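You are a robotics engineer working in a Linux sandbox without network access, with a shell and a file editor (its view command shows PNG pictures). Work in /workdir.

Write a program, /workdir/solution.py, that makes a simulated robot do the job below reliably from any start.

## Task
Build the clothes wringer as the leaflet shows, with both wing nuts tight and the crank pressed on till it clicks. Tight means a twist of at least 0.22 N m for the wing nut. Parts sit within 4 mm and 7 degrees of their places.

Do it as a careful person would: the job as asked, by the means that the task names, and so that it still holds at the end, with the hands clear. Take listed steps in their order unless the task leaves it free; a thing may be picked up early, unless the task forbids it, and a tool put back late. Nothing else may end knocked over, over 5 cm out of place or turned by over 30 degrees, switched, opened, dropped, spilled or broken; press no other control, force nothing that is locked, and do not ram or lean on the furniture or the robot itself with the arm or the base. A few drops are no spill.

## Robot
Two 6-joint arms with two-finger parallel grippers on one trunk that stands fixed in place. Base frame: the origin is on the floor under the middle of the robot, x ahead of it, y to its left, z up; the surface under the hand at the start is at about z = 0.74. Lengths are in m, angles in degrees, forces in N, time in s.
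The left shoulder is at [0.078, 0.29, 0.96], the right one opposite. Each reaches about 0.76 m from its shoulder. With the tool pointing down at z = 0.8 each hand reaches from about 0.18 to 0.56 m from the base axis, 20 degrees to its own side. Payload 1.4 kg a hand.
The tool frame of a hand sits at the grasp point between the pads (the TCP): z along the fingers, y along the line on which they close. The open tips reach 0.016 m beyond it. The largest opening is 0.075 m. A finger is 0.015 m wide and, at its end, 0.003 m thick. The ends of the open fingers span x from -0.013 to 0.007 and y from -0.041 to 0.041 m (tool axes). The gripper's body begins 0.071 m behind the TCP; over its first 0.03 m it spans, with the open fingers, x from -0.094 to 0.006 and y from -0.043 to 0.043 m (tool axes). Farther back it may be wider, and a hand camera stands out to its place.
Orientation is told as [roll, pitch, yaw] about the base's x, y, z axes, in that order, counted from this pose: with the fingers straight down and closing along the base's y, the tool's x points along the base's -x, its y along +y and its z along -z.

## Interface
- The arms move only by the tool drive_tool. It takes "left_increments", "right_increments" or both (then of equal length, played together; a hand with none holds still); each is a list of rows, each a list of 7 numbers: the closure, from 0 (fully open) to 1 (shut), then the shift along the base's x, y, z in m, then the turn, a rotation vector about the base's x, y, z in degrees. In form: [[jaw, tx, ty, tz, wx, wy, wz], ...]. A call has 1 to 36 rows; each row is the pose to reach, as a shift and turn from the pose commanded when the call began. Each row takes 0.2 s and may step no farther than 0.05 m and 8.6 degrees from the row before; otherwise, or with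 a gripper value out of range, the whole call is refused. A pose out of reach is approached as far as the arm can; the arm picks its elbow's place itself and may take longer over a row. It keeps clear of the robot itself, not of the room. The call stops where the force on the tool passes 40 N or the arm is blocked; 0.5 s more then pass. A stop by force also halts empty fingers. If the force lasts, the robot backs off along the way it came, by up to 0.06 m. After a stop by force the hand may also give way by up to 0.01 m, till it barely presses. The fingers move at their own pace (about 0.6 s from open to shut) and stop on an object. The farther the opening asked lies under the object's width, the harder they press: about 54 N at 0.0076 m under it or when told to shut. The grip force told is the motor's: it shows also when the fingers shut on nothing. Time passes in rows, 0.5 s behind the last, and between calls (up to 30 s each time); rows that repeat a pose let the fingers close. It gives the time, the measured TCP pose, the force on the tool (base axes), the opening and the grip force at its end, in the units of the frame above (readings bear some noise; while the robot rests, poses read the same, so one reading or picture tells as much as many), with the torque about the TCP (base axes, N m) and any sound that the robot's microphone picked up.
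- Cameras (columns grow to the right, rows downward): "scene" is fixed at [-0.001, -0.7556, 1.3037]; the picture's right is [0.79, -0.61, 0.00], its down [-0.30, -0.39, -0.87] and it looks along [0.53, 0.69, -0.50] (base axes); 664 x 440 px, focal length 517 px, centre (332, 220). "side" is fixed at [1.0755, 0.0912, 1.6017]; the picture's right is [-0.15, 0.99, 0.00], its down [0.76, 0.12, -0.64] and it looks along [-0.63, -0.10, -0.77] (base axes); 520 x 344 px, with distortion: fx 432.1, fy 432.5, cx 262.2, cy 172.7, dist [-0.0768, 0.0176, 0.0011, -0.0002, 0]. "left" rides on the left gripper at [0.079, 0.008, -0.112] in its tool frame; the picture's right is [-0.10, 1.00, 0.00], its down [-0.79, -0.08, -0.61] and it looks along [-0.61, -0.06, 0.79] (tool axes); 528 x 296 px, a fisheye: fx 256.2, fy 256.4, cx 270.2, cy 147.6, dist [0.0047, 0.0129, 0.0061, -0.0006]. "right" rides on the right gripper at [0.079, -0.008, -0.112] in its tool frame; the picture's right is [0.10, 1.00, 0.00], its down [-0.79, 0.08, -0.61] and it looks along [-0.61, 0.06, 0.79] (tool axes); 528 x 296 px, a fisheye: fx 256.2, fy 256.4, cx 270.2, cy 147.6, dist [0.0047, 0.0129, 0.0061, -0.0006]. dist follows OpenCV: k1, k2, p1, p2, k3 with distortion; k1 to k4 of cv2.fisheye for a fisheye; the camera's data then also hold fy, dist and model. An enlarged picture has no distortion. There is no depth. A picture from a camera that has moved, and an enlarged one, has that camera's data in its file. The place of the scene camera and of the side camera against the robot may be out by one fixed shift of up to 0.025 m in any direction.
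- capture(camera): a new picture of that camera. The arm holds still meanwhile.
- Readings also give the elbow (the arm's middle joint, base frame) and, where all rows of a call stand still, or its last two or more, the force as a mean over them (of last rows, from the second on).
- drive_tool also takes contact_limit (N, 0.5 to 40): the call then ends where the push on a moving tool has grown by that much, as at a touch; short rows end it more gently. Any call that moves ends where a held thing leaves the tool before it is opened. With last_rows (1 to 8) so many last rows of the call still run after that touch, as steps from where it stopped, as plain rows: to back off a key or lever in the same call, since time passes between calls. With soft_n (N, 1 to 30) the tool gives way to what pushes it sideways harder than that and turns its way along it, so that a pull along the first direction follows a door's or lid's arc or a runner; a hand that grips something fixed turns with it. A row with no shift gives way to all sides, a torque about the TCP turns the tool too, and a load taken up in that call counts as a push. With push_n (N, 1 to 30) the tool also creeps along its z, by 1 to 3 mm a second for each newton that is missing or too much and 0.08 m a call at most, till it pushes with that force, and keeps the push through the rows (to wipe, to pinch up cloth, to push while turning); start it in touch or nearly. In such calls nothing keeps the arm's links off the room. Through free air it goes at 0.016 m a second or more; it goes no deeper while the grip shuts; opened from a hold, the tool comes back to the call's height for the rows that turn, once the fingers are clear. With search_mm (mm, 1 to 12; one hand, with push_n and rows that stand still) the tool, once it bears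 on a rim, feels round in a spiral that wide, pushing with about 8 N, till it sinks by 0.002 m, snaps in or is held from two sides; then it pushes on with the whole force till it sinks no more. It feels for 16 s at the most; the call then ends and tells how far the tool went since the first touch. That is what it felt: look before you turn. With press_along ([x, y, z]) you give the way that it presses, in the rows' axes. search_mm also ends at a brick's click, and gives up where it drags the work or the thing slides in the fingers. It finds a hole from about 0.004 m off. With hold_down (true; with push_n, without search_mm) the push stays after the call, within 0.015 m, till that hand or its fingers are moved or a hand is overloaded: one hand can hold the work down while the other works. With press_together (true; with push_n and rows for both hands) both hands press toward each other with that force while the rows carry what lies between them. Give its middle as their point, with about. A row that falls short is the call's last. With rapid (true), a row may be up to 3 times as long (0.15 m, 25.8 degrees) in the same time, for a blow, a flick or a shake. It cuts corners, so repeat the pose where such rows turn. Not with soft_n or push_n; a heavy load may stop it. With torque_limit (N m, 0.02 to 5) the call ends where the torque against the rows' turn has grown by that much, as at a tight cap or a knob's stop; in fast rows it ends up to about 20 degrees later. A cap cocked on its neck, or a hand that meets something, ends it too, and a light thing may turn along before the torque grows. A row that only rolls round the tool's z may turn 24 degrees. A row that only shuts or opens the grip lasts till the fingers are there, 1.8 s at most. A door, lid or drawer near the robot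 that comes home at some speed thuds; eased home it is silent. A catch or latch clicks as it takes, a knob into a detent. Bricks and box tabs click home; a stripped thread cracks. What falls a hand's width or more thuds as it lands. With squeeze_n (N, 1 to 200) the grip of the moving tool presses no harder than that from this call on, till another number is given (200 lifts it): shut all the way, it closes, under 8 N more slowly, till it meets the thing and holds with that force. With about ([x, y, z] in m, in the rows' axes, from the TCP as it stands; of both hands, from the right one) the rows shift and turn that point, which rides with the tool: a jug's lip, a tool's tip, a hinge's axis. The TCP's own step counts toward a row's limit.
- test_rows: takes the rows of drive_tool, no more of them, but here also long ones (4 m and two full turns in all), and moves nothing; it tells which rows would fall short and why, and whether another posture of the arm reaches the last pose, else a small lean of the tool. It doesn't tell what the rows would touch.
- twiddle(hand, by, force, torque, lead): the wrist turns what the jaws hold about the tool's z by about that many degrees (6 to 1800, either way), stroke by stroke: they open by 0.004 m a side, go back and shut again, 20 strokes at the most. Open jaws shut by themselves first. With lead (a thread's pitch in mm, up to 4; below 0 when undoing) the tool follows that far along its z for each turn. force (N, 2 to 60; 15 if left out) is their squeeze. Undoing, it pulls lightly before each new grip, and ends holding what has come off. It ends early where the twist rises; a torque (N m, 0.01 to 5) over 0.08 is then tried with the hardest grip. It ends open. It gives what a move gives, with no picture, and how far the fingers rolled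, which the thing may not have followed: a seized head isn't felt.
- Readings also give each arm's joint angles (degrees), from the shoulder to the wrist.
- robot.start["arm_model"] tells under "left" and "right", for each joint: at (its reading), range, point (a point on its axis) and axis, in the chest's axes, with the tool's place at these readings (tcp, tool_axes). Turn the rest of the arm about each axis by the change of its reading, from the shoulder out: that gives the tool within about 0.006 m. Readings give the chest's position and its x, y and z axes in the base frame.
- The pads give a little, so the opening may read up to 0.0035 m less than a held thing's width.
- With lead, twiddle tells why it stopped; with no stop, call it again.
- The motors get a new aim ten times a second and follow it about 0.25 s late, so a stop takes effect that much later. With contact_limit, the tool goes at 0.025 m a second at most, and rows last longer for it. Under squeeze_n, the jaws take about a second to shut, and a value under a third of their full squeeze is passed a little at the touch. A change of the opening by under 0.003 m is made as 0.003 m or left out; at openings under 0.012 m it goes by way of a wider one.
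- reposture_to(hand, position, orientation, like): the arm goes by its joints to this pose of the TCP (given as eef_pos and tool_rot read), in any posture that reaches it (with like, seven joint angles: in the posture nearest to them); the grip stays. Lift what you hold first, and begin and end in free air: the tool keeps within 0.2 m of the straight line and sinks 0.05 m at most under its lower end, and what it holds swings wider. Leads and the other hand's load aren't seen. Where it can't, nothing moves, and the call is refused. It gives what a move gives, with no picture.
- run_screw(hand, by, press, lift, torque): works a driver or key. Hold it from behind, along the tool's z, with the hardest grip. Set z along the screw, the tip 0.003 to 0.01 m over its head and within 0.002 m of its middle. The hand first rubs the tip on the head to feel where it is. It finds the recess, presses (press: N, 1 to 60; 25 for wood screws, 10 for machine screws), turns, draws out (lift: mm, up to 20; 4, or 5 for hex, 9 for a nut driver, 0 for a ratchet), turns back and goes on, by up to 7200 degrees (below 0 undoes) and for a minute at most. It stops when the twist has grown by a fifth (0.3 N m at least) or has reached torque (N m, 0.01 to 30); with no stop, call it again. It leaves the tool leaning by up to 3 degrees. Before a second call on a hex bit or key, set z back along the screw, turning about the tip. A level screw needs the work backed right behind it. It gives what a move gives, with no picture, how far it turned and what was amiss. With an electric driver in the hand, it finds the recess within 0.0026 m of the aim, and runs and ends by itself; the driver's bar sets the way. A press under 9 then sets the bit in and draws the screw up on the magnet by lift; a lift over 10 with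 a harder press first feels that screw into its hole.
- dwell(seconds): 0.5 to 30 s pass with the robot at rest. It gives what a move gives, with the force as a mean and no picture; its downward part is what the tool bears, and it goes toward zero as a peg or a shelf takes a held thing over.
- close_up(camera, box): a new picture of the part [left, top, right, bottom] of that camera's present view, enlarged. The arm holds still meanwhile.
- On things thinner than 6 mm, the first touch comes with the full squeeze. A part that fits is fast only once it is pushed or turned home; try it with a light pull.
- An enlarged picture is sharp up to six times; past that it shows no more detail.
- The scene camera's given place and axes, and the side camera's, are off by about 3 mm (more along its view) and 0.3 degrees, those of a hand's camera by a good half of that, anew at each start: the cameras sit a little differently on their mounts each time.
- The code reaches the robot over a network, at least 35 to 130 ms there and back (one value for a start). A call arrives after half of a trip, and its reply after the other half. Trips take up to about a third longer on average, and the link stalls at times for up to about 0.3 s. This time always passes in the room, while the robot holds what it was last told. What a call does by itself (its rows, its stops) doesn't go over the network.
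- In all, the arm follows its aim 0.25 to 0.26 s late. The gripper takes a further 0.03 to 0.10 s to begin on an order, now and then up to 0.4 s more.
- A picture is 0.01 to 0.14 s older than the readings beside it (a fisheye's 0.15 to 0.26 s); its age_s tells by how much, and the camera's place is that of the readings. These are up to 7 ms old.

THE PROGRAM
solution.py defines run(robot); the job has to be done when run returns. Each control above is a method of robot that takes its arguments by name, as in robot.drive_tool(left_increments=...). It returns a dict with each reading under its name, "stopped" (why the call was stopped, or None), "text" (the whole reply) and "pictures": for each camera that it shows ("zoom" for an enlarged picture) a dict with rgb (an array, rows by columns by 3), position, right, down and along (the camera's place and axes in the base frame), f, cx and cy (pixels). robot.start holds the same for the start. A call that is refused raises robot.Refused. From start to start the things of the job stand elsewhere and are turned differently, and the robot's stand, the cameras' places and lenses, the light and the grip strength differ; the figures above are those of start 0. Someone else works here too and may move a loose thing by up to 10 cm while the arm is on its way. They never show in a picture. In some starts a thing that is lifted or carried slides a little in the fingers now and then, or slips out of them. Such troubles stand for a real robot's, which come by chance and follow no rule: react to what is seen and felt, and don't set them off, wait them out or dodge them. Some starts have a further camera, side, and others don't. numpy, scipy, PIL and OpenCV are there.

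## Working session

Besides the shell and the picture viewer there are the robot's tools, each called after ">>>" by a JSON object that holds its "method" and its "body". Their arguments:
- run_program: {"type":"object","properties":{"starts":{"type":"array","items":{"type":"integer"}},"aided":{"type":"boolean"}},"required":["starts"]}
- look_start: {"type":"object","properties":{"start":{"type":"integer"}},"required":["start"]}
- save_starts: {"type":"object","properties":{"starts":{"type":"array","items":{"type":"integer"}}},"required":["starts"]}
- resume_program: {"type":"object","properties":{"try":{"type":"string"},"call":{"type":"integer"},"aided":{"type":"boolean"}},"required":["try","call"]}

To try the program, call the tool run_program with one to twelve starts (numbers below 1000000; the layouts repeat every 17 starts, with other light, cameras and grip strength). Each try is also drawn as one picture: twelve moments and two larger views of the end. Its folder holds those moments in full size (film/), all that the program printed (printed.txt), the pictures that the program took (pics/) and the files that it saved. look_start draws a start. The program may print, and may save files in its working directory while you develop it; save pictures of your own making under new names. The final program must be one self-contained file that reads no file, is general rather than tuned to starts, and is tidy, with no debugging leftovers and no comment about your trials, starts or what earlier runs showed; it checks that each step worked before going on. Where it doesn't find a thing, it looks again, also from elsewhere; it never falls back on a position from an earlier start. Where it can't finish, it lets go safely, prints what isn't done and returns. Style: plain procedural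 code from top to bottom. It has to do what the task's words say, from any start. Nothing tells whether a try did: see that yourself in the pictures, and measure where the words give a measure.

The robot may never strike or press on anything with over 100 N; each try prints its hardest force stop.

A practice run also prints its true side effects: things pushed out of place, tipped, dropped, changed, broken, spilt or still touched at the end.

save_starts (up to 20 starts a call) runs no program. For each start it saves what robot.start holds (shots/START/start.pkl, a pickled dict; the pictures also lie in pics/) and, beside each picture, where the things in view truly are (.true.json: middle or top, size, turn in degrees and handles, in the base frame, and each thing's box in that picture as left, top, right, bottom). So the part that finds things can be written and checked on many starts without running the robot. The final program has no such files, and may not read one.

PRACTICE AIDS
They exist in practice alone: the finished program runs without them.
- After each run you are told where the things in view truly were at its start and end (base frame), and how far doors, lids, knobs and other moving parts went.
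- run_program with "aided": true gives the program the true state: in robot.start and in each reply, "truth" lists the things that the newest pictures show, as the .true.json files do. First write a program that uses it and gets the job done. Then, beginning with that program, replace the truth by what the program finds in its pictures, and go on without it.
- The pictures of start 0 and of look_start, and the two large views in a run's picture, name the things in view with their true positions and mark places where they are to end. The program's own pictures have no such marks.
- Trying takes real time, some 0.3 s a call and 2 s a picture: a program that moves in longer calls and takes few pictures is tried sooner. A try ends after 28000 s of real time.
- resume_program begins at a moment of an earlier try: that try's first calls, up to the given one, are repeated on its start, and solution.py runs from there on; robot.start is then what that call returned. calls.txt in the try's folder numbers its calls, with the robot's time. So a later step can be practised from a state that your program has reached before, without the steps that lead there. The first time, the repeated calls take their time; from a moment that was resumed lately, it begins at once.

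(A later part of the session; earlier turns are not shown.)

```bash
cd /workdir; cat src/75_grips.py src/80_seats.py
```

```text
# ---------------------------------------------------------------- choosing grips
# A grip is the tool's pose in the part's frame. Grips and the postures that they ask for are given
# costs, which grow as reach, room or hold get scarce and are infinite where these are lacking.

PAD_SPOT, TIP_SPOT = np.array([(-1, 0, 7), (1.5, 0, 11.5)]) * MM
PAD = np.array([(x, 0, z) for z in np.arange(15, -10, -2) for x in np.arange(5.5, 0.9 * (z - 16), -2)]) * MM
SLACK = 3 * MM
STROKE = 80


def pinches(kind):
    """The ways to pinch a part, in mm: the closing axis, the width, the points between the pads and a cost."""
    spokes = [rot(Y, angle) @ X for angle in range(0, 180, 15)]
    if 'bearing' in kind:
        height = {'bottom bearing': 20, 'tall bearing': 45, 'pinned bearing': 18}[kind]
        levels = [level for level in (3, 8, 14, 22, 31, 37, 42) if level <= height] + [height - 2] * (height < 25)
        return [(Y, 27, block((-11, -4, 4, 11), (0,), levels), 0), (X, 37.8, block((0,), (-11.6, 11.6), levels[::2]), 2)]
    if 'roller' in kind:
        return [(spoke, 44, block((0,), (-20, 0, 20), (0,)) + out * np.cross(spoke, Y), 0) for spoke in spokes for out in (-4, 4)]
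    if kind == 'spring':
        return [(rot(X, 90) @ spoke, 16.6, block((0,), (0,), (4, 10, 20.6, 26.6)), 0) for spoke in spokes]
    if kind in PLANKS:
        width, thickness = (56, 12) if kind == 'bridge' else (46, 10)
        inward, middle = width / 2 - 13, (thickness / 2,)
        return [(X, width, block((0,), (-132, -120, -90, -60, -30, 0, 30, 60, 90, 120, 132), (thickness - 3,)), 0),
                (Z, thickness, block((-inward, inward), (-80, -40, 0, 40, 80), middle), 0),
                (Z, thickness, block((-17, -13, 13, 17), (-131, -125, 125, 131), middle), 0)]
    if kind == 'wing nut':
        return [(X, 35.5, block((0,), (0,), (13, 16)), 0), (Y, 4, block((-13.5, 13.5), (0,), (15, 18)), 0.5),
                (Y, 15.6, block((0,), (0,), (6, 9)), 0.5)]
    if kind == 'crank':
        return ([(spoke, 21.2, block((0,), (-28, -40), (-54.5,)), spoke[0] ** 2) for spoke in spokes]
                + [(spoke, 21.4, block((0,), (4, 9), (0,)), 0) for spoke in spokes[::2]]
                + [(Y, 5.7, block((0,), (-2.8,), (-22, -30)), 0), (X, 21, block((0,), (-2.8,), (-18, -30)), 0)])
    return [(X, 0.8, block((-49.6, 49.6), (-60, -40, -20, 0, 20, 40, 60), (13, 16)), 0)]


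@cache
def grips_of(kind):
    """All grips on a kind of part, with their widths and costs."""
    model = MODELS[kind]
    solid = make_model([corners / MM for corners in model.pieces], 9)
    rows = []
    for axis, width, points, cost in pinches(kind):
        first = unit(np.cross(axis, Y if abs(axis[1]) < 0.5 and kind != 'spring' else Z))
        rotations = [rot(axis, angle) @ np.column_stack([np.cross(side * axis, first), side * axis, first])
                     for side in (1, -1) for angle in range(0, 360, 10)]
        spots = [PAD_SPOT] + (kind in ('wing nut', 'spring')) * [TIP_SPOT]
        poses = np.array([pose(point * MM - rotation @ spot, rotation) for spot in spots for point in points for rotation in rotations])
        touch = np.minimum(*(distances(solid, apply(poses, PAD + side * (width / 2 - 0.4) * MM * Y), MM) < 0.3 * MM
                             for side in (1, -1)))
        area = 4 * touch.sum(1) + 1e-9
        middle = apply(inverse(poses), model.centre[None])[:, 0] - 4 * touch @ PAD / area[:, None]
        costs = cost + 50 / area + (np.linalg.norm(middle, axis=1) / (0.02 if 'roller' in kind else 0.08)) ** 2
        free = clearance(gripper(width * MM + 2 * SLACK), poses, [(solid, np.eye(4))], SLACK) > SLACK - MM
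        rows += [(place, width * MM, cost) for place, cost, good in zip(poses, costs, free & (area > 25)) if good]
    return SimpleNamespace(**dict(zip(('poses', 'widths', 'costs'), map(np.array, zip(*rows)))))


def some_of(grips, index):
    return SimpleNamespace(poses=grips.poses[index], widths=grips.widths[index], costs=grips.costs[index])


def grip_on(thing):
    """The present grip on a held part, as a set of one."""
    return SimpleNamespace(poses=inverse(thing.pose)[None], widths=np.array([thing.width]), costs=np.zeros(1))


def symmetries(kind):
    """The motions that leave a part the same as far as its use goes."""
    if kind in ('crank', 'grey roller'):
        ends = [np.eye(4)]
    else:
        ends = [np.eye(4), turn(X if kind == 'spring' else Z, 180)]
    if 'roller' in kind or kind == 'spring':
        spins = [turn(Z if kind == 'spring' else Y, angle) for angle in range(0, 360, 15)]
    elif kind == 'wing nut':
        spins = [turn(Z, angle) for angle in range(0, 180, 10)]
    else:
        spins = [np.eye(4), turn(X, 180)] if kind == 'tall bearing' else [np.eye(4)]
    middle = pose(MODELS[kind].centre * Z * (kind != 'crank'))
    return np.array([middle @ end @ spin @ inverse(middle) for end in ends for spin in spins])


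def reach_costs(arm, tools, motions=()):
    """What it costs the arm to reach the tool poses, and these after each of the motions."""
    room = np.min([leeway(postures_for(arm, motion @ tools)) for motion in [np.eye(4), *motions]], axis=0)
    return np.where(room > 2, 8 / (room.clip(2) + 1), np.inf)


def room_costs(tools, widths, obstacles, floor):
    """What the gripper's nearness to the obstacles and the floor costs, with its jaws a little wider than the widths."""
    _, some, back = np.unique(np.column_stack([np.round(tools.reshape(-1, 16), 4) + 0.0, widths]), axis=0,
                              return_index=True, return_inverse=True)
    tools, widths, room = tools[some], widths[some], np.zeros(len(some))
    for width in np.unique(widths):
        index = np.flatnonzero(widths == width)
        parts = gripper(width + 2 * SLACK)
        room[index] = np.minimum(2 * (height_of(parts[:2], tools[index]) - floor) + MM,
                                 (height_of(parts[2:], tools[index]) - cell.table - BOARD) / 2)
        for movers, share, least in ((parts[:2], 1, 0), (parts[2:], 0.5, 4 * MM), (gripper(width)[:2], 1, 0)):
            index = index[room[index] > 0]
            room[index] = np.minimum(room[index], share * (clearance(movers, tools[index], obstacles, 8 * MM / share + least) - least))
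    return np.where(room > 0, 6 * MM / (room.clip(0) + MM), np.inf)[back.ravel()]


def costs_at(arm, grips, places, obstacles, floor, motions=(), extra=0.0):
    """The costs of the grips (rows) on a part at each of the places (columns).

    Without motions to make there, the hand comes along its own axis and leaves upward. Poses that were tried in vain cost more.
    """
    tools = (places[None] @ grips.poses[:, None]).reshape(-1, 4, 4)
    costs = reach_costs(arm, tools, motions or (pose(-0.045 * tools[:, :3, 2]), pose(0.04 * Z)))
    costs += (extra + np.zeros((len(grips.poses), len(places)))).ravel()
    index = np.flatnonzero(costs < np.inf)
    costs[index] += room_costs(tools[index], np.repeat(grips.widths, len(places))[index], obstacles, floor)
    index = np.flatnonzero(costs < costs.min(initial=np.inf) + 12)
    wrists = link_poses(arm, postures_for(arm, tools[index]))[4]
    costs[index] += np.interp(clearance([(WRIST, np.eye(4))], wrists, obstacles), (0, 2 * MM, 0.012), (1e6, 3, 0))
    costs[costs > 1e3] = np.inf
    for tried in arm.tried:
        costs[index] += 2 * (np.linalg.norm((tools[index] - tried)[:, :3] * (1, 1, 1, 15), axis=(1, 2)) < 0.6)
    return costs.reshape(len(grips.poses), len(places))


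def obstacles_for(thing):
    return bodies_of(other for other in cell.things if other is not thing and other.holder not in cell.arms) + cell.fixtures


def floor_under(model, place):
    return np.clip(apply(place, model.corners)[:, 2].min(), cell.table, cell.table + BOARD)


def pick_costs(arm, thing, grips):
    place = place_of(thing)
    return grips.costs + costs_at(arm, grips, place[None], obstacles_for(thing), floor_under(thing.model, place))[:, 0]


def seat_costs(arm, thing, grips, seat):
    """For each grip, the least cost of bringing the part to its seat, its pose there and the height at which to let go.

    A nut's cost is the highest along its first stroke.
    """
    options = [(seat.place @ lean @ symmetry, cost, height) for lean, cost, height in seat.releases for symmetry in symmetries(thing.kind)]
    goals, extras, heights = map(np.array, zip(*options))
    costs = np.full((len(grips.poses), len(options)), np.inf)
    way = cell.frame.pose[:3, :3] @ seat.way
    for height in np.unique(heights):
        columns = np.flatnonzero(heights == height)
        rows = np.flatnonzero(costs.min(1) > extras[columns].min() + 2)
        costs[np.ix_(rows, columns)] = costs_at(
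            arm, some_of(grips, rows), shifted(cell.frame.pose @ goals[columns], -height * way), obstacles_for(thing),
            cell.table, [pose(-way * (seat.mouth + 0.015 - height))], extras[columns])
    if thing.kind == 'wing nut':
        costs = np.max([np.roll(costs, angle // 10, axis=1) for angle in range(0, STROKE + 1, 10)], axis=0)
    return costs.min(1), goals[costs.argmin(1)], heights[costs.argmin(1)]


def likely(costs, count):
    """The indices of up to so many of the cheaper entries, varied but with the very cheapest."""
    order = np.argsort(costs)
    order = order[costs[order] < min(costs.min() + 3, 1e3)]
    return order[np.unique((np.linspace(0, 1, count) ** 1.5 * (len(order) - 1)).astype(int))] if len(order) else order


def stages(thing):
    """The poses in which a small part can be set down on the parts board, where it has most room."""
    boards = [other for other in cell.things if other.kind == 'parts board']
    if thing.kind not in SMALL_PARTS or not boards:
        return np.zeros((0, 4, 4))
    spots = apply(boards[0].pose, block((-0.033, -0.015, 0.005, 0.03), np.arange(-0.135, 0.14, 0.015), (BOARD,)))
    room = np.min([distances(model, apply(inverse(place), spots + 0.01 * Z), 0.09) for model, place in parts_known(but=thing)], axis=0)
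    rests = turned([UPRIGHT] + (thing.kind == 'wing nut') * [rot(X, 90)], 0, 360, 30)
    places = []
    while room.max() > 0.028 and len(places) < 4 * len(rests):
        spot = spots[room.argmax()]
        places += [resting(thing.kind, rest, spot, cell.table + BOARD) for rest in rests]
        room[np.linalg.norm(spots - spot, axis=1) < 0.05] = 0
    return np.array(places).reshape(-1, 4, 4)


def meeting_places(thing):
    """The poses in free air in which a part can go from one hand to the other."""
    rolls = range(0, 360, 45) if thing.kind == 'crank' or thing.kind in SMALL_PARTS else (0, 45, -45)
    places = np.array([pose(point, rotation) @ pose(-thing.model.centre)
                       for point in block((0.3, 0.38), (-0.1, 0, 0.1), (cell.table + 0.15, cell.table + 0.27))
                       for rotation in turned([rot(Y, roll) for roll in rolls], 0, 360, 30)])
    return places[clearance([(thing.model, np.eye(4))], places, obstacles_for(thing), 0.04) > 0.035]


def onward_costs(thing, seat):
    """For each arm, what each grip on the part costs from when it is taken until the part is in its seat.

    An arm that can't reach the seat of a large part may still hold the part while the other takes a better grip.
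    """
    grips = grips_of(thing.kind)
    onward = {arm.name: grips.costs + seat_costs(arm, thing, grips, seat)[0] for arm in cell.arms}
    for arm in cell.arms:
        if thing.kind in LARGE_PARTS and onward[arm.name].min() == np.inf:
            index = likely(grips.costs, 40)
            onward[arm.name][index] = grips.costs[index] + ways_by_hand(arm, thing, some_of(grips, index), onward)[0]
    return onward


def ways_by_stage(arm, thing, grips, onward):
    """For each grip, the least cost of setting the part down and taking it anew, and where to do so."""
    places, obstacles, floor = stages(thing), obstacles_for(thing), cell.table + BOARD
    after = np.full(len(places), np.inf)
    for taker in cell.arms if len(places) else ():
        index = likely(onward[taker.name], 150)
        costs = costs_at(taker, some_of(grips_of(thing.kind), index), places, obstacles, floor)
        after = np.vstack([after, costs + onward[taker.name][index, None]]).min(0)
    if not (after < np.inf).any():
        return np.full(len(grips.poses), np.inf), None
    costs = costs_at(arm, grips, places, obstacles, floor, extra=after + 2.5)
    return costs.min(1), places[costs.argmin(1)]


def ways_by_hand(arm, thing, grips, onward):
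    """For each grip, the least cost of passing the part to the other hand, where to do so and that hand's grip."""
    taker, places, obstacles = other_arm(arm), meeting_places(thing), obstacles_for(thing)
    index = likely(onward[taker.name], 60)
    if not len(index):
        return np.full(len(grips.poses), np.inf), None, None
    takes = some_of(grips_of(thing.kind), index)
    given = costs_at(arm, grips, places, obstacles, cell.table + 0.02, extra=5 * (places[:, 2, 3] - cell.table))
    taken = costs_at(taker, takes, places, obstacles, cell.table + 0.02) + onward[taker.name][index, None]
    costs, choices = [], []
    for grip, width, give in zip(grips.poses, grips.widths, given):
        giver = [(model, grip @ pose(-back * Z) @ offset) for model, offset in gripper(width + 0.012) for back in (0, 0.035)]
        room = np.min([clearance(gripper(takes.widths.max() + 0.016), takes.poses @ pose(-back * Z), giver, 0.03)
                       for back in (0, 0.025, 0.05)], axis=0)
        total = give + taken + np.where(room > 5 * MM, 0.03 / room.clip(MM), np.inf)[:, None]
        for _ in range(8):
            j, k = np.unravel_index(total.argmin(), total.shape)
            if total[j, k] == np.inf or arms_pass(arm, places[k] @ grip, places[k] @ takes.poses[j]):
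                break
            total[np.linalg.norm(takes.poses[:, :3, :3] - takes.poses[j, :3, :3], axis=(1, 2)) < 0.5, k] = np.inf
        else:
            total[j, k] = np.inf
        costs.append(total[j, k] + (1 if thing.kind in LARGE_PARTS else 5))
        choices.append((j, k))
    return np.array(costs), places[[k for _, k in choices]], [some_of(takes, [j]) for j, _ in choices]


def arms_pass(arm, tool, other_tool):
    """Whether the wrists and forearms stay clear while the other hand comes along its axis to its pose."""
    ours = arm_bodies(arm, tool, 0.03)
    for back in (0, 0.05):
        theirs = arm_bodies(other_arm(arm), other_tool @ pose(-back * Z), 0.03)
        if min(clearance(a[4:], np.eye(4)[None], b, 0.02)[0] for a, b in ((ours, theirs), (theirs, ours))) < 0.015:
            return False
    return True


def choose_pick(things, seat):
    """The arm, the part and the grip with which the seat is filled at the least cost."""
    options = []
    for thing in things:
        grips, onward = grips_of(thing.kind), onward_costs(thing, seat)
        for arm in cell.arms:
            picks = pick_costs(arm, thing, grips)
            total = picks + onward[arm.name] - grips.costs
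            index = likely(picks, 150)
            if len(index) and total.min() > picks.min() + 6:
                total[index] = np.minimum(total[index], picks[index] + ways_by_stage(arm, thing, some_of(grips, index), onward)[0])
            index = likely(picks, 30)
            if len(index) and total.min() > picks.min() + (5 if thing.kind in LARGE_PARTS else 14):
                total[index] = np.minimum(total[index], picks[index] + ways_by_hand(arm, thing, some_of(grips, index), onward)[0])
            total = np.minimum(total, picks + 100)
            options.append((total.min(), thing, arm, total.argmin()))
    cost, thing, arm, index = min(options, key=lambda option: option[0])
    if cost == np.inf:
        raise RuntimeError(f'no grip on the {seat.kind} is in reach')
    return arm, thing, some_of(grips, [index])


# ---------------------------------------------------------------- where the parts belong, in the frame's axes

def make_seat(kind, point, mouth, heights, cost=0.0, way=-Z, sites=((0, 0, 0),), aim=(1.2, 0.5)):
    """A part's place, given in mm. Coming along the way, the part meets its guides at the mouth's distance from there.

    It may be let go at the heights, each mm of which has a cost; a release is (lean, cost, height). The sites are the points of the part that
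    have to be brought within the aim, across and along the rollers.
    """
    releases = [(np.eye(4), cost * height, height * MM) for height in heights]
    return SimpleNamespace(kind=kind, place=pose(np.array(point) * MM), mouth=mouth * MM, way=way, releases=releases,
                           sites=np.array(sites) * MM, aim=np.array(aim) * MM, part=None, done=False)


def pan_seat():
    seat = make_seat('drip pan', (0, 0, 12.5), 5, (1,), sites=((-50, 95, 0), (-50, -95, 0)), aim=(1.8, 1.8))
    seat.releases += [(about(pose(-0.05 * X), turn(Y, -lean)), lean / 10, MM) for lean in (10, 20, 30)]
    return seat


def board_seat(x):
    seat = make_seat('feed board', (x, 0, 97), 14.5, (1, 4, 7, 9), 0.2, sites=((0, 126, 0), (0, -126, 0)), aim=(1, 1))
    seat.releases += [(turn(Y, side * lean), cost, height * MM) for side in (1, -1) for lean, cost, height in ((10, 2, 7), (19, 3, 9))]
    return seat


def leaflet_seats():
    """The seats in the order of the leaflet's steps."""
    ends = (126, -126)
    holes = [(0, y, 0) for y in ends]
    return [
        pan_seat(),
        *(make_seat('bottom bearing', (0, y, 70), 115, range(17, 100, 10), 0.05) for y in ends),
        make_seat('grey roller', (0, 0, 89.2), 108, (1,), sites=holes, aim=(3, 1.5)),
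        *(make_seat('tall bearing', (0, y, 90), 95, range(1, 72, 10), 0.05) for y in ends),
        make_seat('cream roller', (0, 0, 134.2), 63, (1,), sites=holes, aim=(3, 1.5)),
        *(make_seat('pinned bearing', (0, y, 135), 50, (12, 18, 24, 30, 36), 0.05) for y in ends),
        *(make_seat('spring', (0, y, 153), 14, (2, 5, 8, 10), 0.2, aim=(1, 1)) for y in ends),
        make_seat('bridge', (0, 0, 185), 21, (1, 5, 9), 0.2, sites=((-20.7, 126, 0), (20.7, -126, 0)), aim=(0.7, 0.7)),
        *(make_seat('wing nut', (-20.7 * np.sign(y), y, 198), 8, (3.5,), aim=(0.7, 0.7)) for y in ends),
        board_seat(56.5),
        board_seat(-56.5),
        make_seat('crank', (0, -168, 89.2), 23, (6,), way=Y, sites=((0, 18, 0),), aim=(0.8, 0.8)),
    ]
```

```bash
cd /workdir; cat src/85_handling.py src/90_fitting.py
```

```text
# ---------------------------------------------------------------- taking and passing on

def middle_of(thing):
    return apply(place_of(thing), thing.model.centre)


def lose(thing, why):
    """Gives up on a part's pose, to look for the part anew."""
    cell.last_seen = middle_of(thing)
    forget(thing)
    raise RuntimeError(f'the {thing.kind} {why}')


def find_spin(view, thing):
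    """Gives a spring the coil whose spin about its axis fits its close views best."""
    screens = bodies_of(other for other in cell.things if other is not thing)
    thing.spins += [register(view, (coil, place_of(thing)), middle_of(thing), spread_of(4 * MM, 3), screens, 2).score for coil in COILS]
    thing.model = COILS[np.argmax(2 * thing.spins + np.roll(thing.spins, 1) + np.roll(thing.spins, -1))]


def look_at_grip(arm, thing):
    """Looks at the part where the fingers are, or are going. Tells whether it is there."""
    if thing.kind in SMALL_PARTS:
        view = snap(arm, middle_of(thing), 0.05)
    else:
        view = snap(arm, apply(true_pose(arm), 0.02 * Z), 0.08 if thing.kind == 'crank' else 0.2)
    if thing.kind == 'spring' and thing.holder is None:
        find_spin(view, thing)
    return observe(view, thing)


def open_jaws(arm, tool, width):
    """Opens the jaws beyond a width, as far as they would have room at a pose."""
    opening = width + 2 * SLACK + MM
    while opening < width + 0.022 and clearance(gripper(opening + 3 * MM), tool[None], surroundings(arm))[0] > 2.5 * MM:
        opening += 3 * MM
    set_jaws(arm, opening)


def way_in(arm, tool):
    """The shift, in tool axes, from which the open hand best comes to a pose: in its fingers' plane, with most room."""
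    up = unit(tool[2, :3] * (1, 0, 1))
    shifts = [length * way for length in (0.07, 0.05) for way in (-Z, unit(up - Z), up)]
    merits = []
    for shift in shifts:
        postures = postures_for(arm, tool @ pose(np.outer((1, 0.75, 0.5, 0.25), shift)))
        room = np.minimum(room_along(arm, postures), (0.01, 0.007, 0.004, 0.003))
        merits.append(room.sum() + MM * min(leeway(postures).min() - 2, 0) - 0.3 * MM * len(merits))
    return shifts[np.argmax(merits)]


def take(arm, thing, grip):
    """Brings the open hand to a grip on a part, looking at the part on the way, and shuts it."""
    def tool(share):
        return place_of(thing) @ grip.poses[0] @ pose(share * back)

    width, back = grip.widths[0], -Z
    arm.tried.append(tool(0))
    open_jaws(arm, tool(0), width)
    back = way_in(arm, tool(0))
    travel(arm, tool(1))
    if thing.holder in cell.arms:
        take_up(thing, 1.5 * MM, 1)
    else:
        take_up(thing, 4 * MM, 3 if thing.kind in SMALL_PARTS else (0.5, 0.5, 1.5))
    if not look_at_grip(arm, thing):
        lose(thing, 'is not where it was')
    glide(arm, tool(0.028 / np.linalg.norm(back)), pace=0.012)
    if not look_at_grip(arm, thing):
        lose(thing, 'has gone from where it was')
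    glide(arm, tool(0), pace=0.007)
    if gap(true_pose(arm), tool(0))[0] > 1.5 * MM:
        glide(arm, tool(0), pace=0.007)
    shift, spin = difference(inverse(tool(0)) @ true_pose(arm), np.eye(4))
    set_jaws(arm, 0)
    if not width - 4.5 * MM < arm.width < width + 3 * MM:
        found = arm.width
        let_go(arm, width)
        lose(thing, f'was missed by the fingers, which shut to {found / MM:.0f} mm')
    thing.holder, thing.width, thing.borne = arm, width, 0.0
    thing.pose = inverse(grip.poses[0] @ pose(shift * (1, 0, 1), rot(spin * Y)))


def let_go(arm, width):
    """Opens the jaws and draws the hand back in their plane, by the roomiest of some straight ways, until it is clear."""
    open_jaws(arm, true_pose(arm), width)
    tool = true_pose(arm)
    back, options = -tool[:3, 2], []
    ways = np.array([back, unit(Z + back), Z, unit(Z - X), unit(back - X), -X])
    ways -= np.outer(ways @ tool[:3, 1], tool[:3, 1])
    for way in unit(ways[np.linalg.norm(ways, axis=1) > 0.6]):
        run = pose(np.outer(np.arange(0.008, 0.1, 0.008), way)) @ tool
        postures = postures_for(arm, run)
        room = room_along(arm, postures) + MM * leeway(postures).clip(None, 0)
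        for count in range(3, len(run) + 1):
            tightness = ((room[:count] - 5 * MM).clip(None, 0) ** 2).sum() / MM
            options.append((tightness + 8 * max(0.013 - room[count - 1], 0) + 2 * MM * count, run[count - 1]))
    glide(arm, min(options, key=lambda option: option[0])[1], pace=0.008)


def check_hold(arm, thing):
    """Makes sure that the part is in the hand, and measures how it sits there."""
    if arm.width < max(thing.width - 5 * MM, 0.6 * MM):
        lose(thing, 'has slipped out of the fingers')
    cell.subject = thing
    set_doubt(SUBJECT_ERRORS, spread_of((1.5 * MM, 0.5 * MM, 1.5 * MM), (1, 4, 1), thing.pose[:3, :3].T))
    if not look_at_grip(arm, thing):
        lose(thing, 'is not seen in the hand')


def pick_up(arm, thing, grip):
    park(other_arm(arm))
    take(arm, thing, grip)
    thing.borne = WEIGHTS.get(thing.kind, 0.0)
    glide(arm, shifted(true_pose(arm), 0.04 * Z), pace=0.012)
    check_hold(arm, thing)


def set_down(arm, thing, place):
    park(other_arm(arm))
    travel(arm, shifted(place @ inverse(thing.pose), 0.02 * Z))
    check_hold(arm, thing)
    glide(arm, shifted(place @ inverse(thing.pose), 0.5 * MM * Z), pace=0.005)
    thing.pose, thing.holder = place, None
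    let_go(arm, thing.width)


def put_away(arm, thing):
    """Lays a held part down as it hangs, at the nearest free spot of the table."""
    movers, tool = gripper(arm.width + 0.02) + [(thing.model, thing.pose)], true_pose(arm)
    level = tool[2, 3] - height_of(movers, tool[None])[0] + cell.table + BOARD + 3 * MM
    tools = pose(block(np.arange(0.3, 0.65, 0.04), np.arange(-0.5, 0.5, 0.04), (level,)), tool[:3, :3])
    tools = tools[(leeway(postures_for(arm, tools)) > 3) & (clearance(movers, tools, surroundings(arm), 0.03) > 0.02)]
    for goal in sorted(tools, key=lambda goal: gap(goal, tool)[0])[:5]:
        postures = route(arm, goal)
        if postures is not None:
            travel(arm, goal, postures)
            cell.last_seen = middle_of(thing)
            hand_over(thing, None)
            let_go(arm, thing.width)
            return forget(thing)
    raise RuntimeError(f'there is no place to lay the {thing.kind} down')


def pass_on(arm, thing, place, grip):
    taker, width = other_arm(arm), thing.width
    park(taker)
    travel(arm, place @ inverse(thing.pose))
    check_hold(arm, thing)
    take(taker, thing, grip)
    thing.borne = WEIGHTS.get(thing.kind, 0.0)
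    drive(taker, [taker.command])
    let_go(arm, width)
    park(arm)
    check_hold(taker, thing)


def carry_on(thing, seat):
    """Takes a held part one step nearer to its seat: into it, to the other hand, or down for a better grip."""
    arm, grip = thing.holder, grip_on(thing)
    (direct,), (seat.goal,), (seat.height,) = seat_costs(arm, thing, grip, seat)
    if direct > 6:
        onward = onward_costs(thing, seat)
        (staged,), stage = ways_by_stage(arm, thing, grip, onward)
        (passed,), meeting, takes = ways_by_hand(arm, thing, grip, onward)
        if passed < min(direct - 2, staged):
            return pass_on(arm, thing, meeting[0], takes[0])
        if staged < direct - 2:
            return set_down(arm, thing, stage[0])
    if direct == np.inf:
        return put_away(arm, thing)
    return insert(arm, thing, seat)


# ---------------------------------------------------------------- fitting parts into their seats

FASTENERS = {'wing nut': 7 * MM, 'crank': 10 * MM}


def site_points(seat, level):
    """The seat's sites with the part at that distance from its place."""
    return apply(cell.frame.pose, apply(seat.place, seat.sites) - level * seat.way)


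def across(seat, vectors):
    """The two components, in the frame's axes, that lie across the seat's way."""
    return np.delete(vectors, np.abs(seat.way).argmax(), axis=-1)


def vagueness(seat, spread):
    """How large a spread of a site's place is against the seat's aim."""
    axes = cell.frame.pose[:3, :3]
    return (np.sqrt(across(seat, np.diag(axes.T @ spread[:3, :3] @ axes))) / seat.aim).max()


def post_watcher(arm, thing, seat, level, last):
    """Brings the other hand's camera to where it tells most of how the part lies to its seat.

    That hand keeps out of the way of the working hand, which is bound for its last pose. Tells whether it got there.
    """
    watcher, points, screens = other_arm(arm), site_points(seat, level), arm_bodies(arm)
    sides = directions((40, 60, 78), 180 - watcher.side * np.arange(-60, 121, 15))
    avoid = [body for tool in (last, last @ pose(-0.06 * Z), shifted(last, 0.06 * Z)) for body in arm_bodies(arm, tool, 0.06)]
    for distance in np.array([0.22, 0.29]) + 0.4 * np.ptp(points[:, 1]):
        costs = np.zeros(len(sides))
        for point in points:
            belief = inverse(doubt_against_frame(thing, point) + spread_of(0.7 * MM, 0.3))
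            for number, side in enumerate(sides):
                blur = sum(blur_from(points.mean(0) + distance * side, point, body, screens) for body in (cell.frame, thing))
                costs[number] += 25 * np.log(vagueness(seat, inverse(belief + inverse(blur)))) / len(points)
        if look_from(watcher, points.mean(0), distance, sides, costs, avoid):
            return True
    return False


def measure(cameras, thing, seat, level, radius=0.06):
    """Looks at the frame and the part at the seat's sites. Returns the kinds of those that were seen."""
    points = site_points(seat, level)
    seen = set()
    for camera in cameras:
        eye = apply(true_pose(camera), camera.mount[:3, 3])
        screens = bodies_of([cell.frame]) + [body for arm in cell.arms for body in arm_bodies(arm)[:3]]
        shown = [point for point in points if in_lens(camera, point)[1]
                 and screened(screens, eye, point + block((-15, 15), (-15, 15), (5, 20)) * MM).mean() < 0.8]
        close = shown and radius < 0.1 and seat.kind != 'drip pan'
        for point, reach in [(point, radius) for point in shown] if close else [(points.mean(0), 0.2)]:
            view = snap(camera, point, reach)
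            seen |= {body.kind for body, least in ((cell.frame, 6), (thing, 3)) if observe(view, body, least)}
    return seen


def part_at(seat, level):
    """The pose that is aimed at for the part at that distance from its place."""
    return cell.frame.pose @ shifted(seat.goal, seat.aside - level * seat.way)


def offsets(thing, seat, level):
    """How far the part's sites lie from where they are aimed at for a level, in the frame's axes."""
    symmetry = min(symmetries(thing.kind), key=lambda symmetry: gap(seat.place @ symmetry, seat.goal)[1])
    sites = apply(inverse(symmetry), seat.sites)
    return (apply(place_of(thing), sites) - apply(part_at(seat, level), sites)) @ cell.frame.pose[:3, :3]


def level_of(thing, seat):
    """How far the part's hindmost site has still to go."""
    return (-offsets(thing, seat, 0) @ seat.way).max()


def line_up(arm, thing, seat, cameras, level):
    for _ in range(6):
        settle(arm, part_at(seat, level) @ inverse(thing.pose), cell.frame.pose[:3, :3] @ seat.way)
        if thing.kind not in measure(cameras, thing, seat, level):
            check_hold(arm, thing)
        if (np.abs(across(seat, offsets(thing, seat, level))) < seat.aim).all():
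            break


def ease_in(arm, thing, seat, cameras, level):
    """Moves the part on to a level, a large one with a second push if it lags. Tells whether its guides have taken it."""
    way = cell.frame.pose[:3, :3] @ seat.way
    for _ in range(1 + (thing.kind in LARGE_PARTS and thing.kind != 'crank')):
        drive(arm, [shifted(arm.command, (level_of(thing, seat) - level) * way)] * 3, 0.002)
        measure(cameras, thing, seat, level)
        if level_of(thing, seat) < level + 2 * MM:
            break
    if thing.kind == 'wing nut':
        return start_thread(arm, seat, part_at(seat, seat.height) @ inverse(thing.pose))
    if thing.kind == 'crank':
        return slide_on(arm, thing, seat, cameras)
    return level_of(thing, seat) < max(seat.mouth - 4 * MM, level + 2 * MM)


def slide_on(arm, crank, seat, cameras):
    """Pushes the held crank lightly along the shaft. Tells whether it got so far that it will hang there."""
    for force in (1.5, 3, 4.5, 6):
        if level_of(crank, seat) < seat.height:
            break
        arm.thrusts = [(crank.pose[:3, 3], force * cell.frame.pose[:3, 1])]
        drive(arm, [arm.command] * 3, 0.003)
        measure(cameras, crank, seat, seat.height)
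    relax(arm)
    return level_of(crank, seat) < seat.height + 3 * MM


def insert(arm, thing, seat):
    """Lines the held part up before its seat, eases it in as far as the height of its release and lets go.

    If it lands on its guides instead, it is lifted and tried again, aimed a little aside.
    """
    def tool(level):
        return part_at(seat, level) @ inverse(thing.pose)

    park(other_arm(arm))
    seat.aside, hover, entered = np.zeros(3), seat.mouth + 4 * MM, max(seat.height, seat.mouth - 0.01)
    arm.tried.append(tool(seat.height))
    travel(arm, tool(hover + 0.014))
    check_hold(arm, thing)
    seen = measure([arm], thing, seat, hover + 0.014)
    cameras = [other_arm(arm)] * post_watcher(arm, thing, seat, hover + 0.014, tool(seat.height)) + [arm]
    for radius in (0.2, 0.06):
        seen |= measure(cameras[:-1], thing, seat, hover + 0.014, radius)
    if 'frame' not in seen:
        raise RuntimeError('the frame is not seen where it was')
    for attempt in range(5):
        line_up(arm, thing, seat, cameras, hover)
        if ease_in(arm, thing, seat, cameras, entered):
            break
        miss = offsets(thing, seat, hover).mean(0) * (1 - np.abs(seat.way))
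        seat.aside = rot(seat.way, 120) @ seat.aside if attempt else -seat.aim.mean() * unit(miss)
        glide(arm, shifted(true_pose(arm), -0.015 * cell.frame.pose[:3, :3] @ seat.way), pace=0.005)
        check_hold(arm, thing)
    else:
        raise RuntimeError(f'the {thing.kind} does not go in')
    seat.aside = np.zeros(3)
    if seat.height < entered and thing.kind != 'crank':
        glide(arm, tool(seat.height), pace=0.006)
    if thing.borne > 2:
        thing.borne = 0.0
        drive(arm, [arm.command] * 2, 0.004)
    hand_over(thing, cell.frame)
    if thing.kind in FASTENERS:
        seat.goal = pose(seat.place[:3, 3], thing.pose[:3, :3])
    else:
        thing.pose = seat.goal = min(seat.place @ symmetries(thing.kind), key=lambda place: gap(place, seat.goal)[1])
    seat.part = thing
    let_go(arm, thing.width)
    check_seat(seat, cameras)


def sits(seat, cameras):
    """Whether the cameras show the part in its seat; a fastener need only be started."""
    thing, rest = seat.part, FASTENERS.get(seat.kind, 0)
    thing.pose = shifted(seat.goal, -rest / 2 * seat.way)
    take_up(thing, 1.5 * MM + np.abs(seat.way) * rest / 3, (1.5, 1.5, 1.5 + 10 * (thing.kind == 'wing nut')))
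    seen = thing.kind in measure(cameras, thing, seat, rest / 2)
    upright = 'roller' in thing.kind or rest or abs(thing.pose[2, 2]) > np.cos(np.radians(6))
    shift = apply(thing.pose, thing.model.centre) - apply(seat.goal, thing.model.centre) if not rest else offsets(thing, seat, 0)[0]
    return (seen and upright and -3 * MM < level_of(thing, seat) < rest + 2.5 * MM
            and np.linalg.norm(across(seat, shift)) < 3.8 * MM and np.abs(across(seat, offsets(thing, seat, 0))).max() < 6 * MM)


def check_seat(seat, cameras):
    """Makes sure that the part sits, if need be by looks from elsewhere. If it doesn't, it is a loose part again."""
    def evidence(level):
        thing.pose = shifted(seat.goal, -level * seat.way)
        take_up(thing, 4 * MM, min(8, 0.4 / thing.model.size))
        return sum(fit_in(view, thing, cell.doubt).evidence for view in views)

    if cameras and sits(seat, cameras):
        return
    thing, points, views = seat.part, site_points(seat, 0), []
    arm = cell.arms[int(seat.place[1, 3] < 0)]
    thing.pose = shifted(seat.goal, -seat.mouth * seat.way)
    park(other_arm(arm))
    for leans, bearing in (((50, 60, 40), 65), ((35, 25, 45), 15)):
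        if look_from(arm, points.mean(0), 0.24 + 0.4 * np.ptp(points[:, 1]), directions(leans, 180 - arm.side * (bearing + np.array([0, -20, 20])))):
            views.append(snap(arm, site_points(seat, seat.mouth / 2).mean(0), thing.model.size + seat.mouth / 2 + 0.03))
            observe(views[-1], cell.frame, 6)
            if sits(seat, [arm]):
                return
    evidence(max(np.arange(0, seat.mouth + 0.012, 0.008), key=evidence))
    seat.part = None
    if not sum(observe(view, thing, 8) for view in views):
        lose(thing, 'is not in its seat')
    hand_over(thing, None)
    raise RuntimeError(f'the {thing.kind} sits amiss')
```

```bash
cd /workdir; cat src/88_nuts.py src/89_crank.py src/95_job.py
```

```text
# ---------------------------------------------------------------- turning the wing nuts
# The studs are out of reach for an upright hand, so a nearly level hand swings about them in quarter turns.
# It holds the nut by the wings' ends and along the wings by turns.

PITCH = MM
TIGHT = 0.37
SWING_OPENING = 0.052


def swing_pose(nut, heading):
    """The tool's pose for holding a nut on its stud, for one heading of the hand or many."""
    return pose(place_of(nut)[:3, 3], rot(Z, heading)) @ tool_pose((2 * MM, 0, 14.5 * MM), 70)


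def heading_of(arm):
    along = true_pose(arm)[:3, 2]
    return np.degrees(np.arctan2(along[1], along[0]))


def swing_end(arm, nut):
    """The heading at which the strokes end, so that they lie in the middle of the hand's room."""
    headings = np.arange(-120, 121, 5)
    tools = swing_pose(nut, headings)
    free = reach_costs(arm, tools, [pose(0.03 * Z)]) < 1.5
    free &= clearance(gripper(SWING_OPENING)[2:], tools, surroundings(arm), 0.02) > 0.012
    if free.sum() < 20:
        raise RuntimeError('there is no room to turn the wing nut')
    return max(headings[free].min(), headings[free].mean() - 50)


def swing(arm, nut, heading, **options):
    start = heading_of(arm)
    return work(arm, swing_pose(nut, np.linspace(start, heading, int(abs(heading - start) / 7.2) + 2))[1:], **options)


def look_at_nut(arm, nut):
    """Measures a nut on its stud, however its wings stand. Tells whether it is there."""
    def evidence(yaw):
        nut.pose = expected @ turn(Z, yaw)
        take_up(nut, 0.4 * MM, (0.5, 0.5, 10))
        return fit_in(view, nut, cell.doubt).evidence

    view, expected = snap(arm, middle_of(nut), 0.045), nut.pose
    observe(view, cell.frame, 6)
    evidence(max(range(-90, 90, 30), key=evidence))
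    return observe(view, nut, 0)


def stroke(arm, nut, end):
    """Grips the nut and turns it toward a heading, in small steps once it bears. Tells whether it got tight."""
    set_jaws(arm, 0)
    start, width, bearing = heading_of(arm), arm.width, False
    for _ in range(25):
        if bearing:
            stopped = swing(arm, nut, heading_of(arm) - 7)
        else:
            stopped = swing(arm, nut, end, torque_limit=0.25)
        twist = arm.torque[2] * (not stopped)
        bearing = stopped or twist > 0.15
        if twist > TIGHT or heading_of(arm) < end + 4 or arm.width < width - 1.2 * MM:
            break
    turned_by = heading_of(arm) - start
    nut.pose = shifted(nut.pose @ turn(Z, turned_by), turned_by / 360 * PITCH * Z)
    set_jaws(arm, SWING_OPENING)
    return twist > TIGHT


def tighten(seat):
    def next_heading():
        return end + 15 + (yaw_of(place_of(nut)) + 3 - end - 15) % 90

    nut, arm = seat.part, cell.arms[int(seat.place[1, 3] < 0)]
    park(other_arm(arm))
    set_jaws(arm, SWING_OPENING)
    end = swing_end(arm, nut)
    travel(arm, shifted(swing_pose(nut, next_heading()), 0.02 * Z))
    look_at_nut(arm, nut)
    glide(arm, swing_pose(nut, next_heading()), pace=0.007)
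    for _ in range(45):
        seen = look_at_nut(arm, nut)
        if abs(next_heading() - heading_of(arm)) > 3:
            swing(arm, nut, next_heading())
        if not seen or stroke(arm, nut, end):
            break
        swing(arm, nut, next_heading())
    else:
        seen = False
    tight = seen and look_at_nut(arm, nut) and nut.pose[2, 3] < seat.place[2, 3] + 2 * MM
    let_go(arm, SWING_OPENING)
    if not tight:
        raise RuntimeError('the wing nut is not tight')


def start_thread(arm, seat, tool):
    """Gives the held nut its first quarter turn. Tells whether it then withstands a light pull."""
    work(arm, [about(cell.frame.pose @ seat.place, turn(Z, -angle)) @ tool for angle in np.linspace(0, STROKE, 13)[1:]])
    height = arm.reading[2, 3]
    drive(arm, [shifted(arm.command, 0.01 * Z)] * 2, 0.004)
    caught = arm.reading[2, 3] < height + 3 * MM
    if caught:
        drive(arm, [shifted(arm.command, -0.008 * Z)], 0.004)
    return caught


# ---------------------------------------------------------------- pressing the crank on
# The right hand's shut fingertips push on the crank's hub while the left hand's hold the frame against them.

FINGERTIPS = np.array([3, 0, 16]) * MM
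HUB_BACK = -5.7 * MM * Y
CHEEK = np.array([0, 134.7, 50]) * MM


def find_shaft(seat):
    """Moves the crank's seat onto the grey roller's axis, which has some play in the frame."""
    arm, roller = cell.arms[1], next(thing for thing in cell.things if thing.kind == 'grey roller')
    park(other_arm(arm))
    roller.pose = pose(89.2 * MM * Z)
    take_up(roller, np.array([1.5, 2.5, 0.7]) * MM, (0.2, 0.01, 0.5))
    tip = in_frame(0, -0.155, 0.09)
    for leans, bearings in (((30, 40, 20), (260, 240, 220)), ((70, 60, 50), (220, 200, 240))):
        if look_from(arm, tip, 0.2, directions(leans, bearings)):
            view = snap(arm, tip, 0.06)
            observe(view, cell.frame, 6)
            observe(view, roller)
    seat.place[[0, 2], 3] = apply(roller.pose, -0.168 * Y)[[0, 2]]
    cell.sounds = ''


def push_pose(arm, point, force):
    """The tool pose, as nearly in line with the force as reach and room allow, with which to push on a point."""
    tools = np.array([tool_pose(point, tilt, yaw_of(cell.frame.pose) - arm.side * yaw, roll) @ pose(-FINGERTIPS)
                      for tilt in range(40, 91, 5) for yaw in range(30, 101, 5) for roll in range(-180, 180, 15)])
    joints = postures_for(arm, tools)
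    room = np.minimum.reduce([leeway(joints), leeway(joints + yielding(arm, joints, point, force)),
                              leeway(postures_for(arm, shifted(tools, -0.03 * unit(force))))])
    merits = 40 * tools[:, :3, 2] @ unit(force) - 30 / room.clip(0.1)
    for index in np.argsort(-merits)[:(room > 3).sum()]:
        if room_along(arm, postures_for(arm, shifted(tools[[index]], -0.015 * unit(force))), 0)[0] > 0.009:
            return tools[index]
    raise RuntimeError(f'the {arm.name} hand has no room to push')


def touch(arm, thing, spot, force):
    """Sets the shut fingertips on a spot of the frame or the subject, ready to push with up to that force."""
    def tool(away):
        return pose(apply(place_of(thing), spot) - away * unit(force), rotation) @ pose(-FINGERTIPS)

    set_jaws(arm, 0)
    rotation = push_pose(arm, apply(place_of(thing), spot), force)[:3, :3]
    travel(arm, tool(0.025))
    for away in (0.012, 0.007, 0.007, 0.007):
        view = snap(arm, apply(place_of(thing), spot), 0.07)
        seen = observe(view, cell.frame, 6)
        if not (seen if thing is cell.frame else observe(view, thing)):
            raise RuntimeError(f'the {thing.kind} is not seen before the fingertips')
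        if gap(true_pose(arm), tool(0.007))[0] < 2 * MM:
            break
        settle(arm, tool(away), unit(force), 0.006)
    work(arm, [tool(0)], 0.004)


def push(arm, force):
    arm.thrusts = [(FINGERTIPS, force)]
    return drive(arm, [arm.command] * 3, 0.008)


def clicked():
    return 'snap' in cell.sounds or 'click' in cell.sounds


def press_crank(seat):
    left, right = cell.arms
    way = cell.frame.pose[:3, 1]
    if not clicked():
        touch(left, cell.frame, CHEEK, -16 * way)
        take_up(seat.part, 1.5 * MM, 3)
        touch(right, seat.part, HUB_BACK, 30 * way)
        for arm, force in [(left, -6), (left, -12)] + [(right, force) for force in range(3, 34, 3)]:
            if push(arm, force * way) or clicked() or np.linalg.norm(arm.force) > 33:
                break
        for arm in (right, left):
            relax(arm)
            glide(arm, shifted(true_pose(arm), 0.03 * arm.side * way), pace=0.008)
    if not clicked():
        raise RuntimeError('the crank did not click')


# ---------------------------------------------------------------- the job

MOST_TROUBLES = 7
MOST_STEPS = 30


def held_things():
    return [thing for arm in cell.arms for thing in held_by(arm)]


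def advance(seat):
    """Takes the next step toward filling a seat."""
    if seat.part is not None:
        if seat.kind == 'wing nut':
            tighten(seat)
        if seat.kind == 'crank':
            press_crank(seat)
        seat.done = True
    elif held_things():
        carry_on(held_things()[0], seat)
    elif lacking(seat.kind):
        search(cell.last_seen)
    else:
        if seat.kind == 'crank':
            find_shaft(seat)
        loose = [thing for thing in held_by(None) if thing.kind == seat.kind]
        on_frame = [thing for thing in loose if middle_of(thing)[2] > cell.table + 0.06]
        pick_up(*choose_pick(on_frame or loose, seat))


def recover(seat):
    """After a trouble, finds out how things stand."""
    for arm in cell.arms:
        relax(arm)
        for thing in held_by(arm):
            check_hold(arm, thing)
        if not held_by(arm):
            let_go(arm, arm.width)
    regain_frame()
    if seat.part is not None:
        check_seat(seat, [])


def fill(seat):
    """Fills a seat step by step, and goes on from where things are if a step goes wrong."""
    troubles, step = 0, advance
    for arm in cell.arms:
        arm.tried = []
    for _ in range(MOST_STEPS):
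        try:
            step(seat)
            step = advance
        except (RuntimeError, ValueError, cell.robot.Refused) as trouble:
            print(f'{seat.kind}: {trouble}')
            troubles, step = troubles + 1, recover
        if seat.done or troubles > MOST_TROUBLES:
            break
    if not seat.done:
        raise RuntimeError(f'the {seat.kind} could not be fitted')


def clear_hand(arm):
    relax(arm)
    for thing in held_by(arm):
        put_away(arm, thing)
    park(arm)


def run(robot):
    set_up(robot)
    cell.seats = leaflet_seats()
    try:
        find_frame()
        survey()
        for seat in cell.seats:
            fill(seat)
    except (RuntimeError, ValueError, robot.Refused) as trouble:
        print(f'Giving up: {trouble}')
    for arm in cell.arms:
        try:
            clear_hand(arm)
        except (RuntimeError, ValueError, robot.Refused) as trouble:
            print(f'The {arm.name} hand is not clear: {trouble}')
    undone = [seat.kind for seat in cell.seats if not seat.done]
    print('Not done: ' + ', '.join(undone) if undone else 'The wringer is built.')
```

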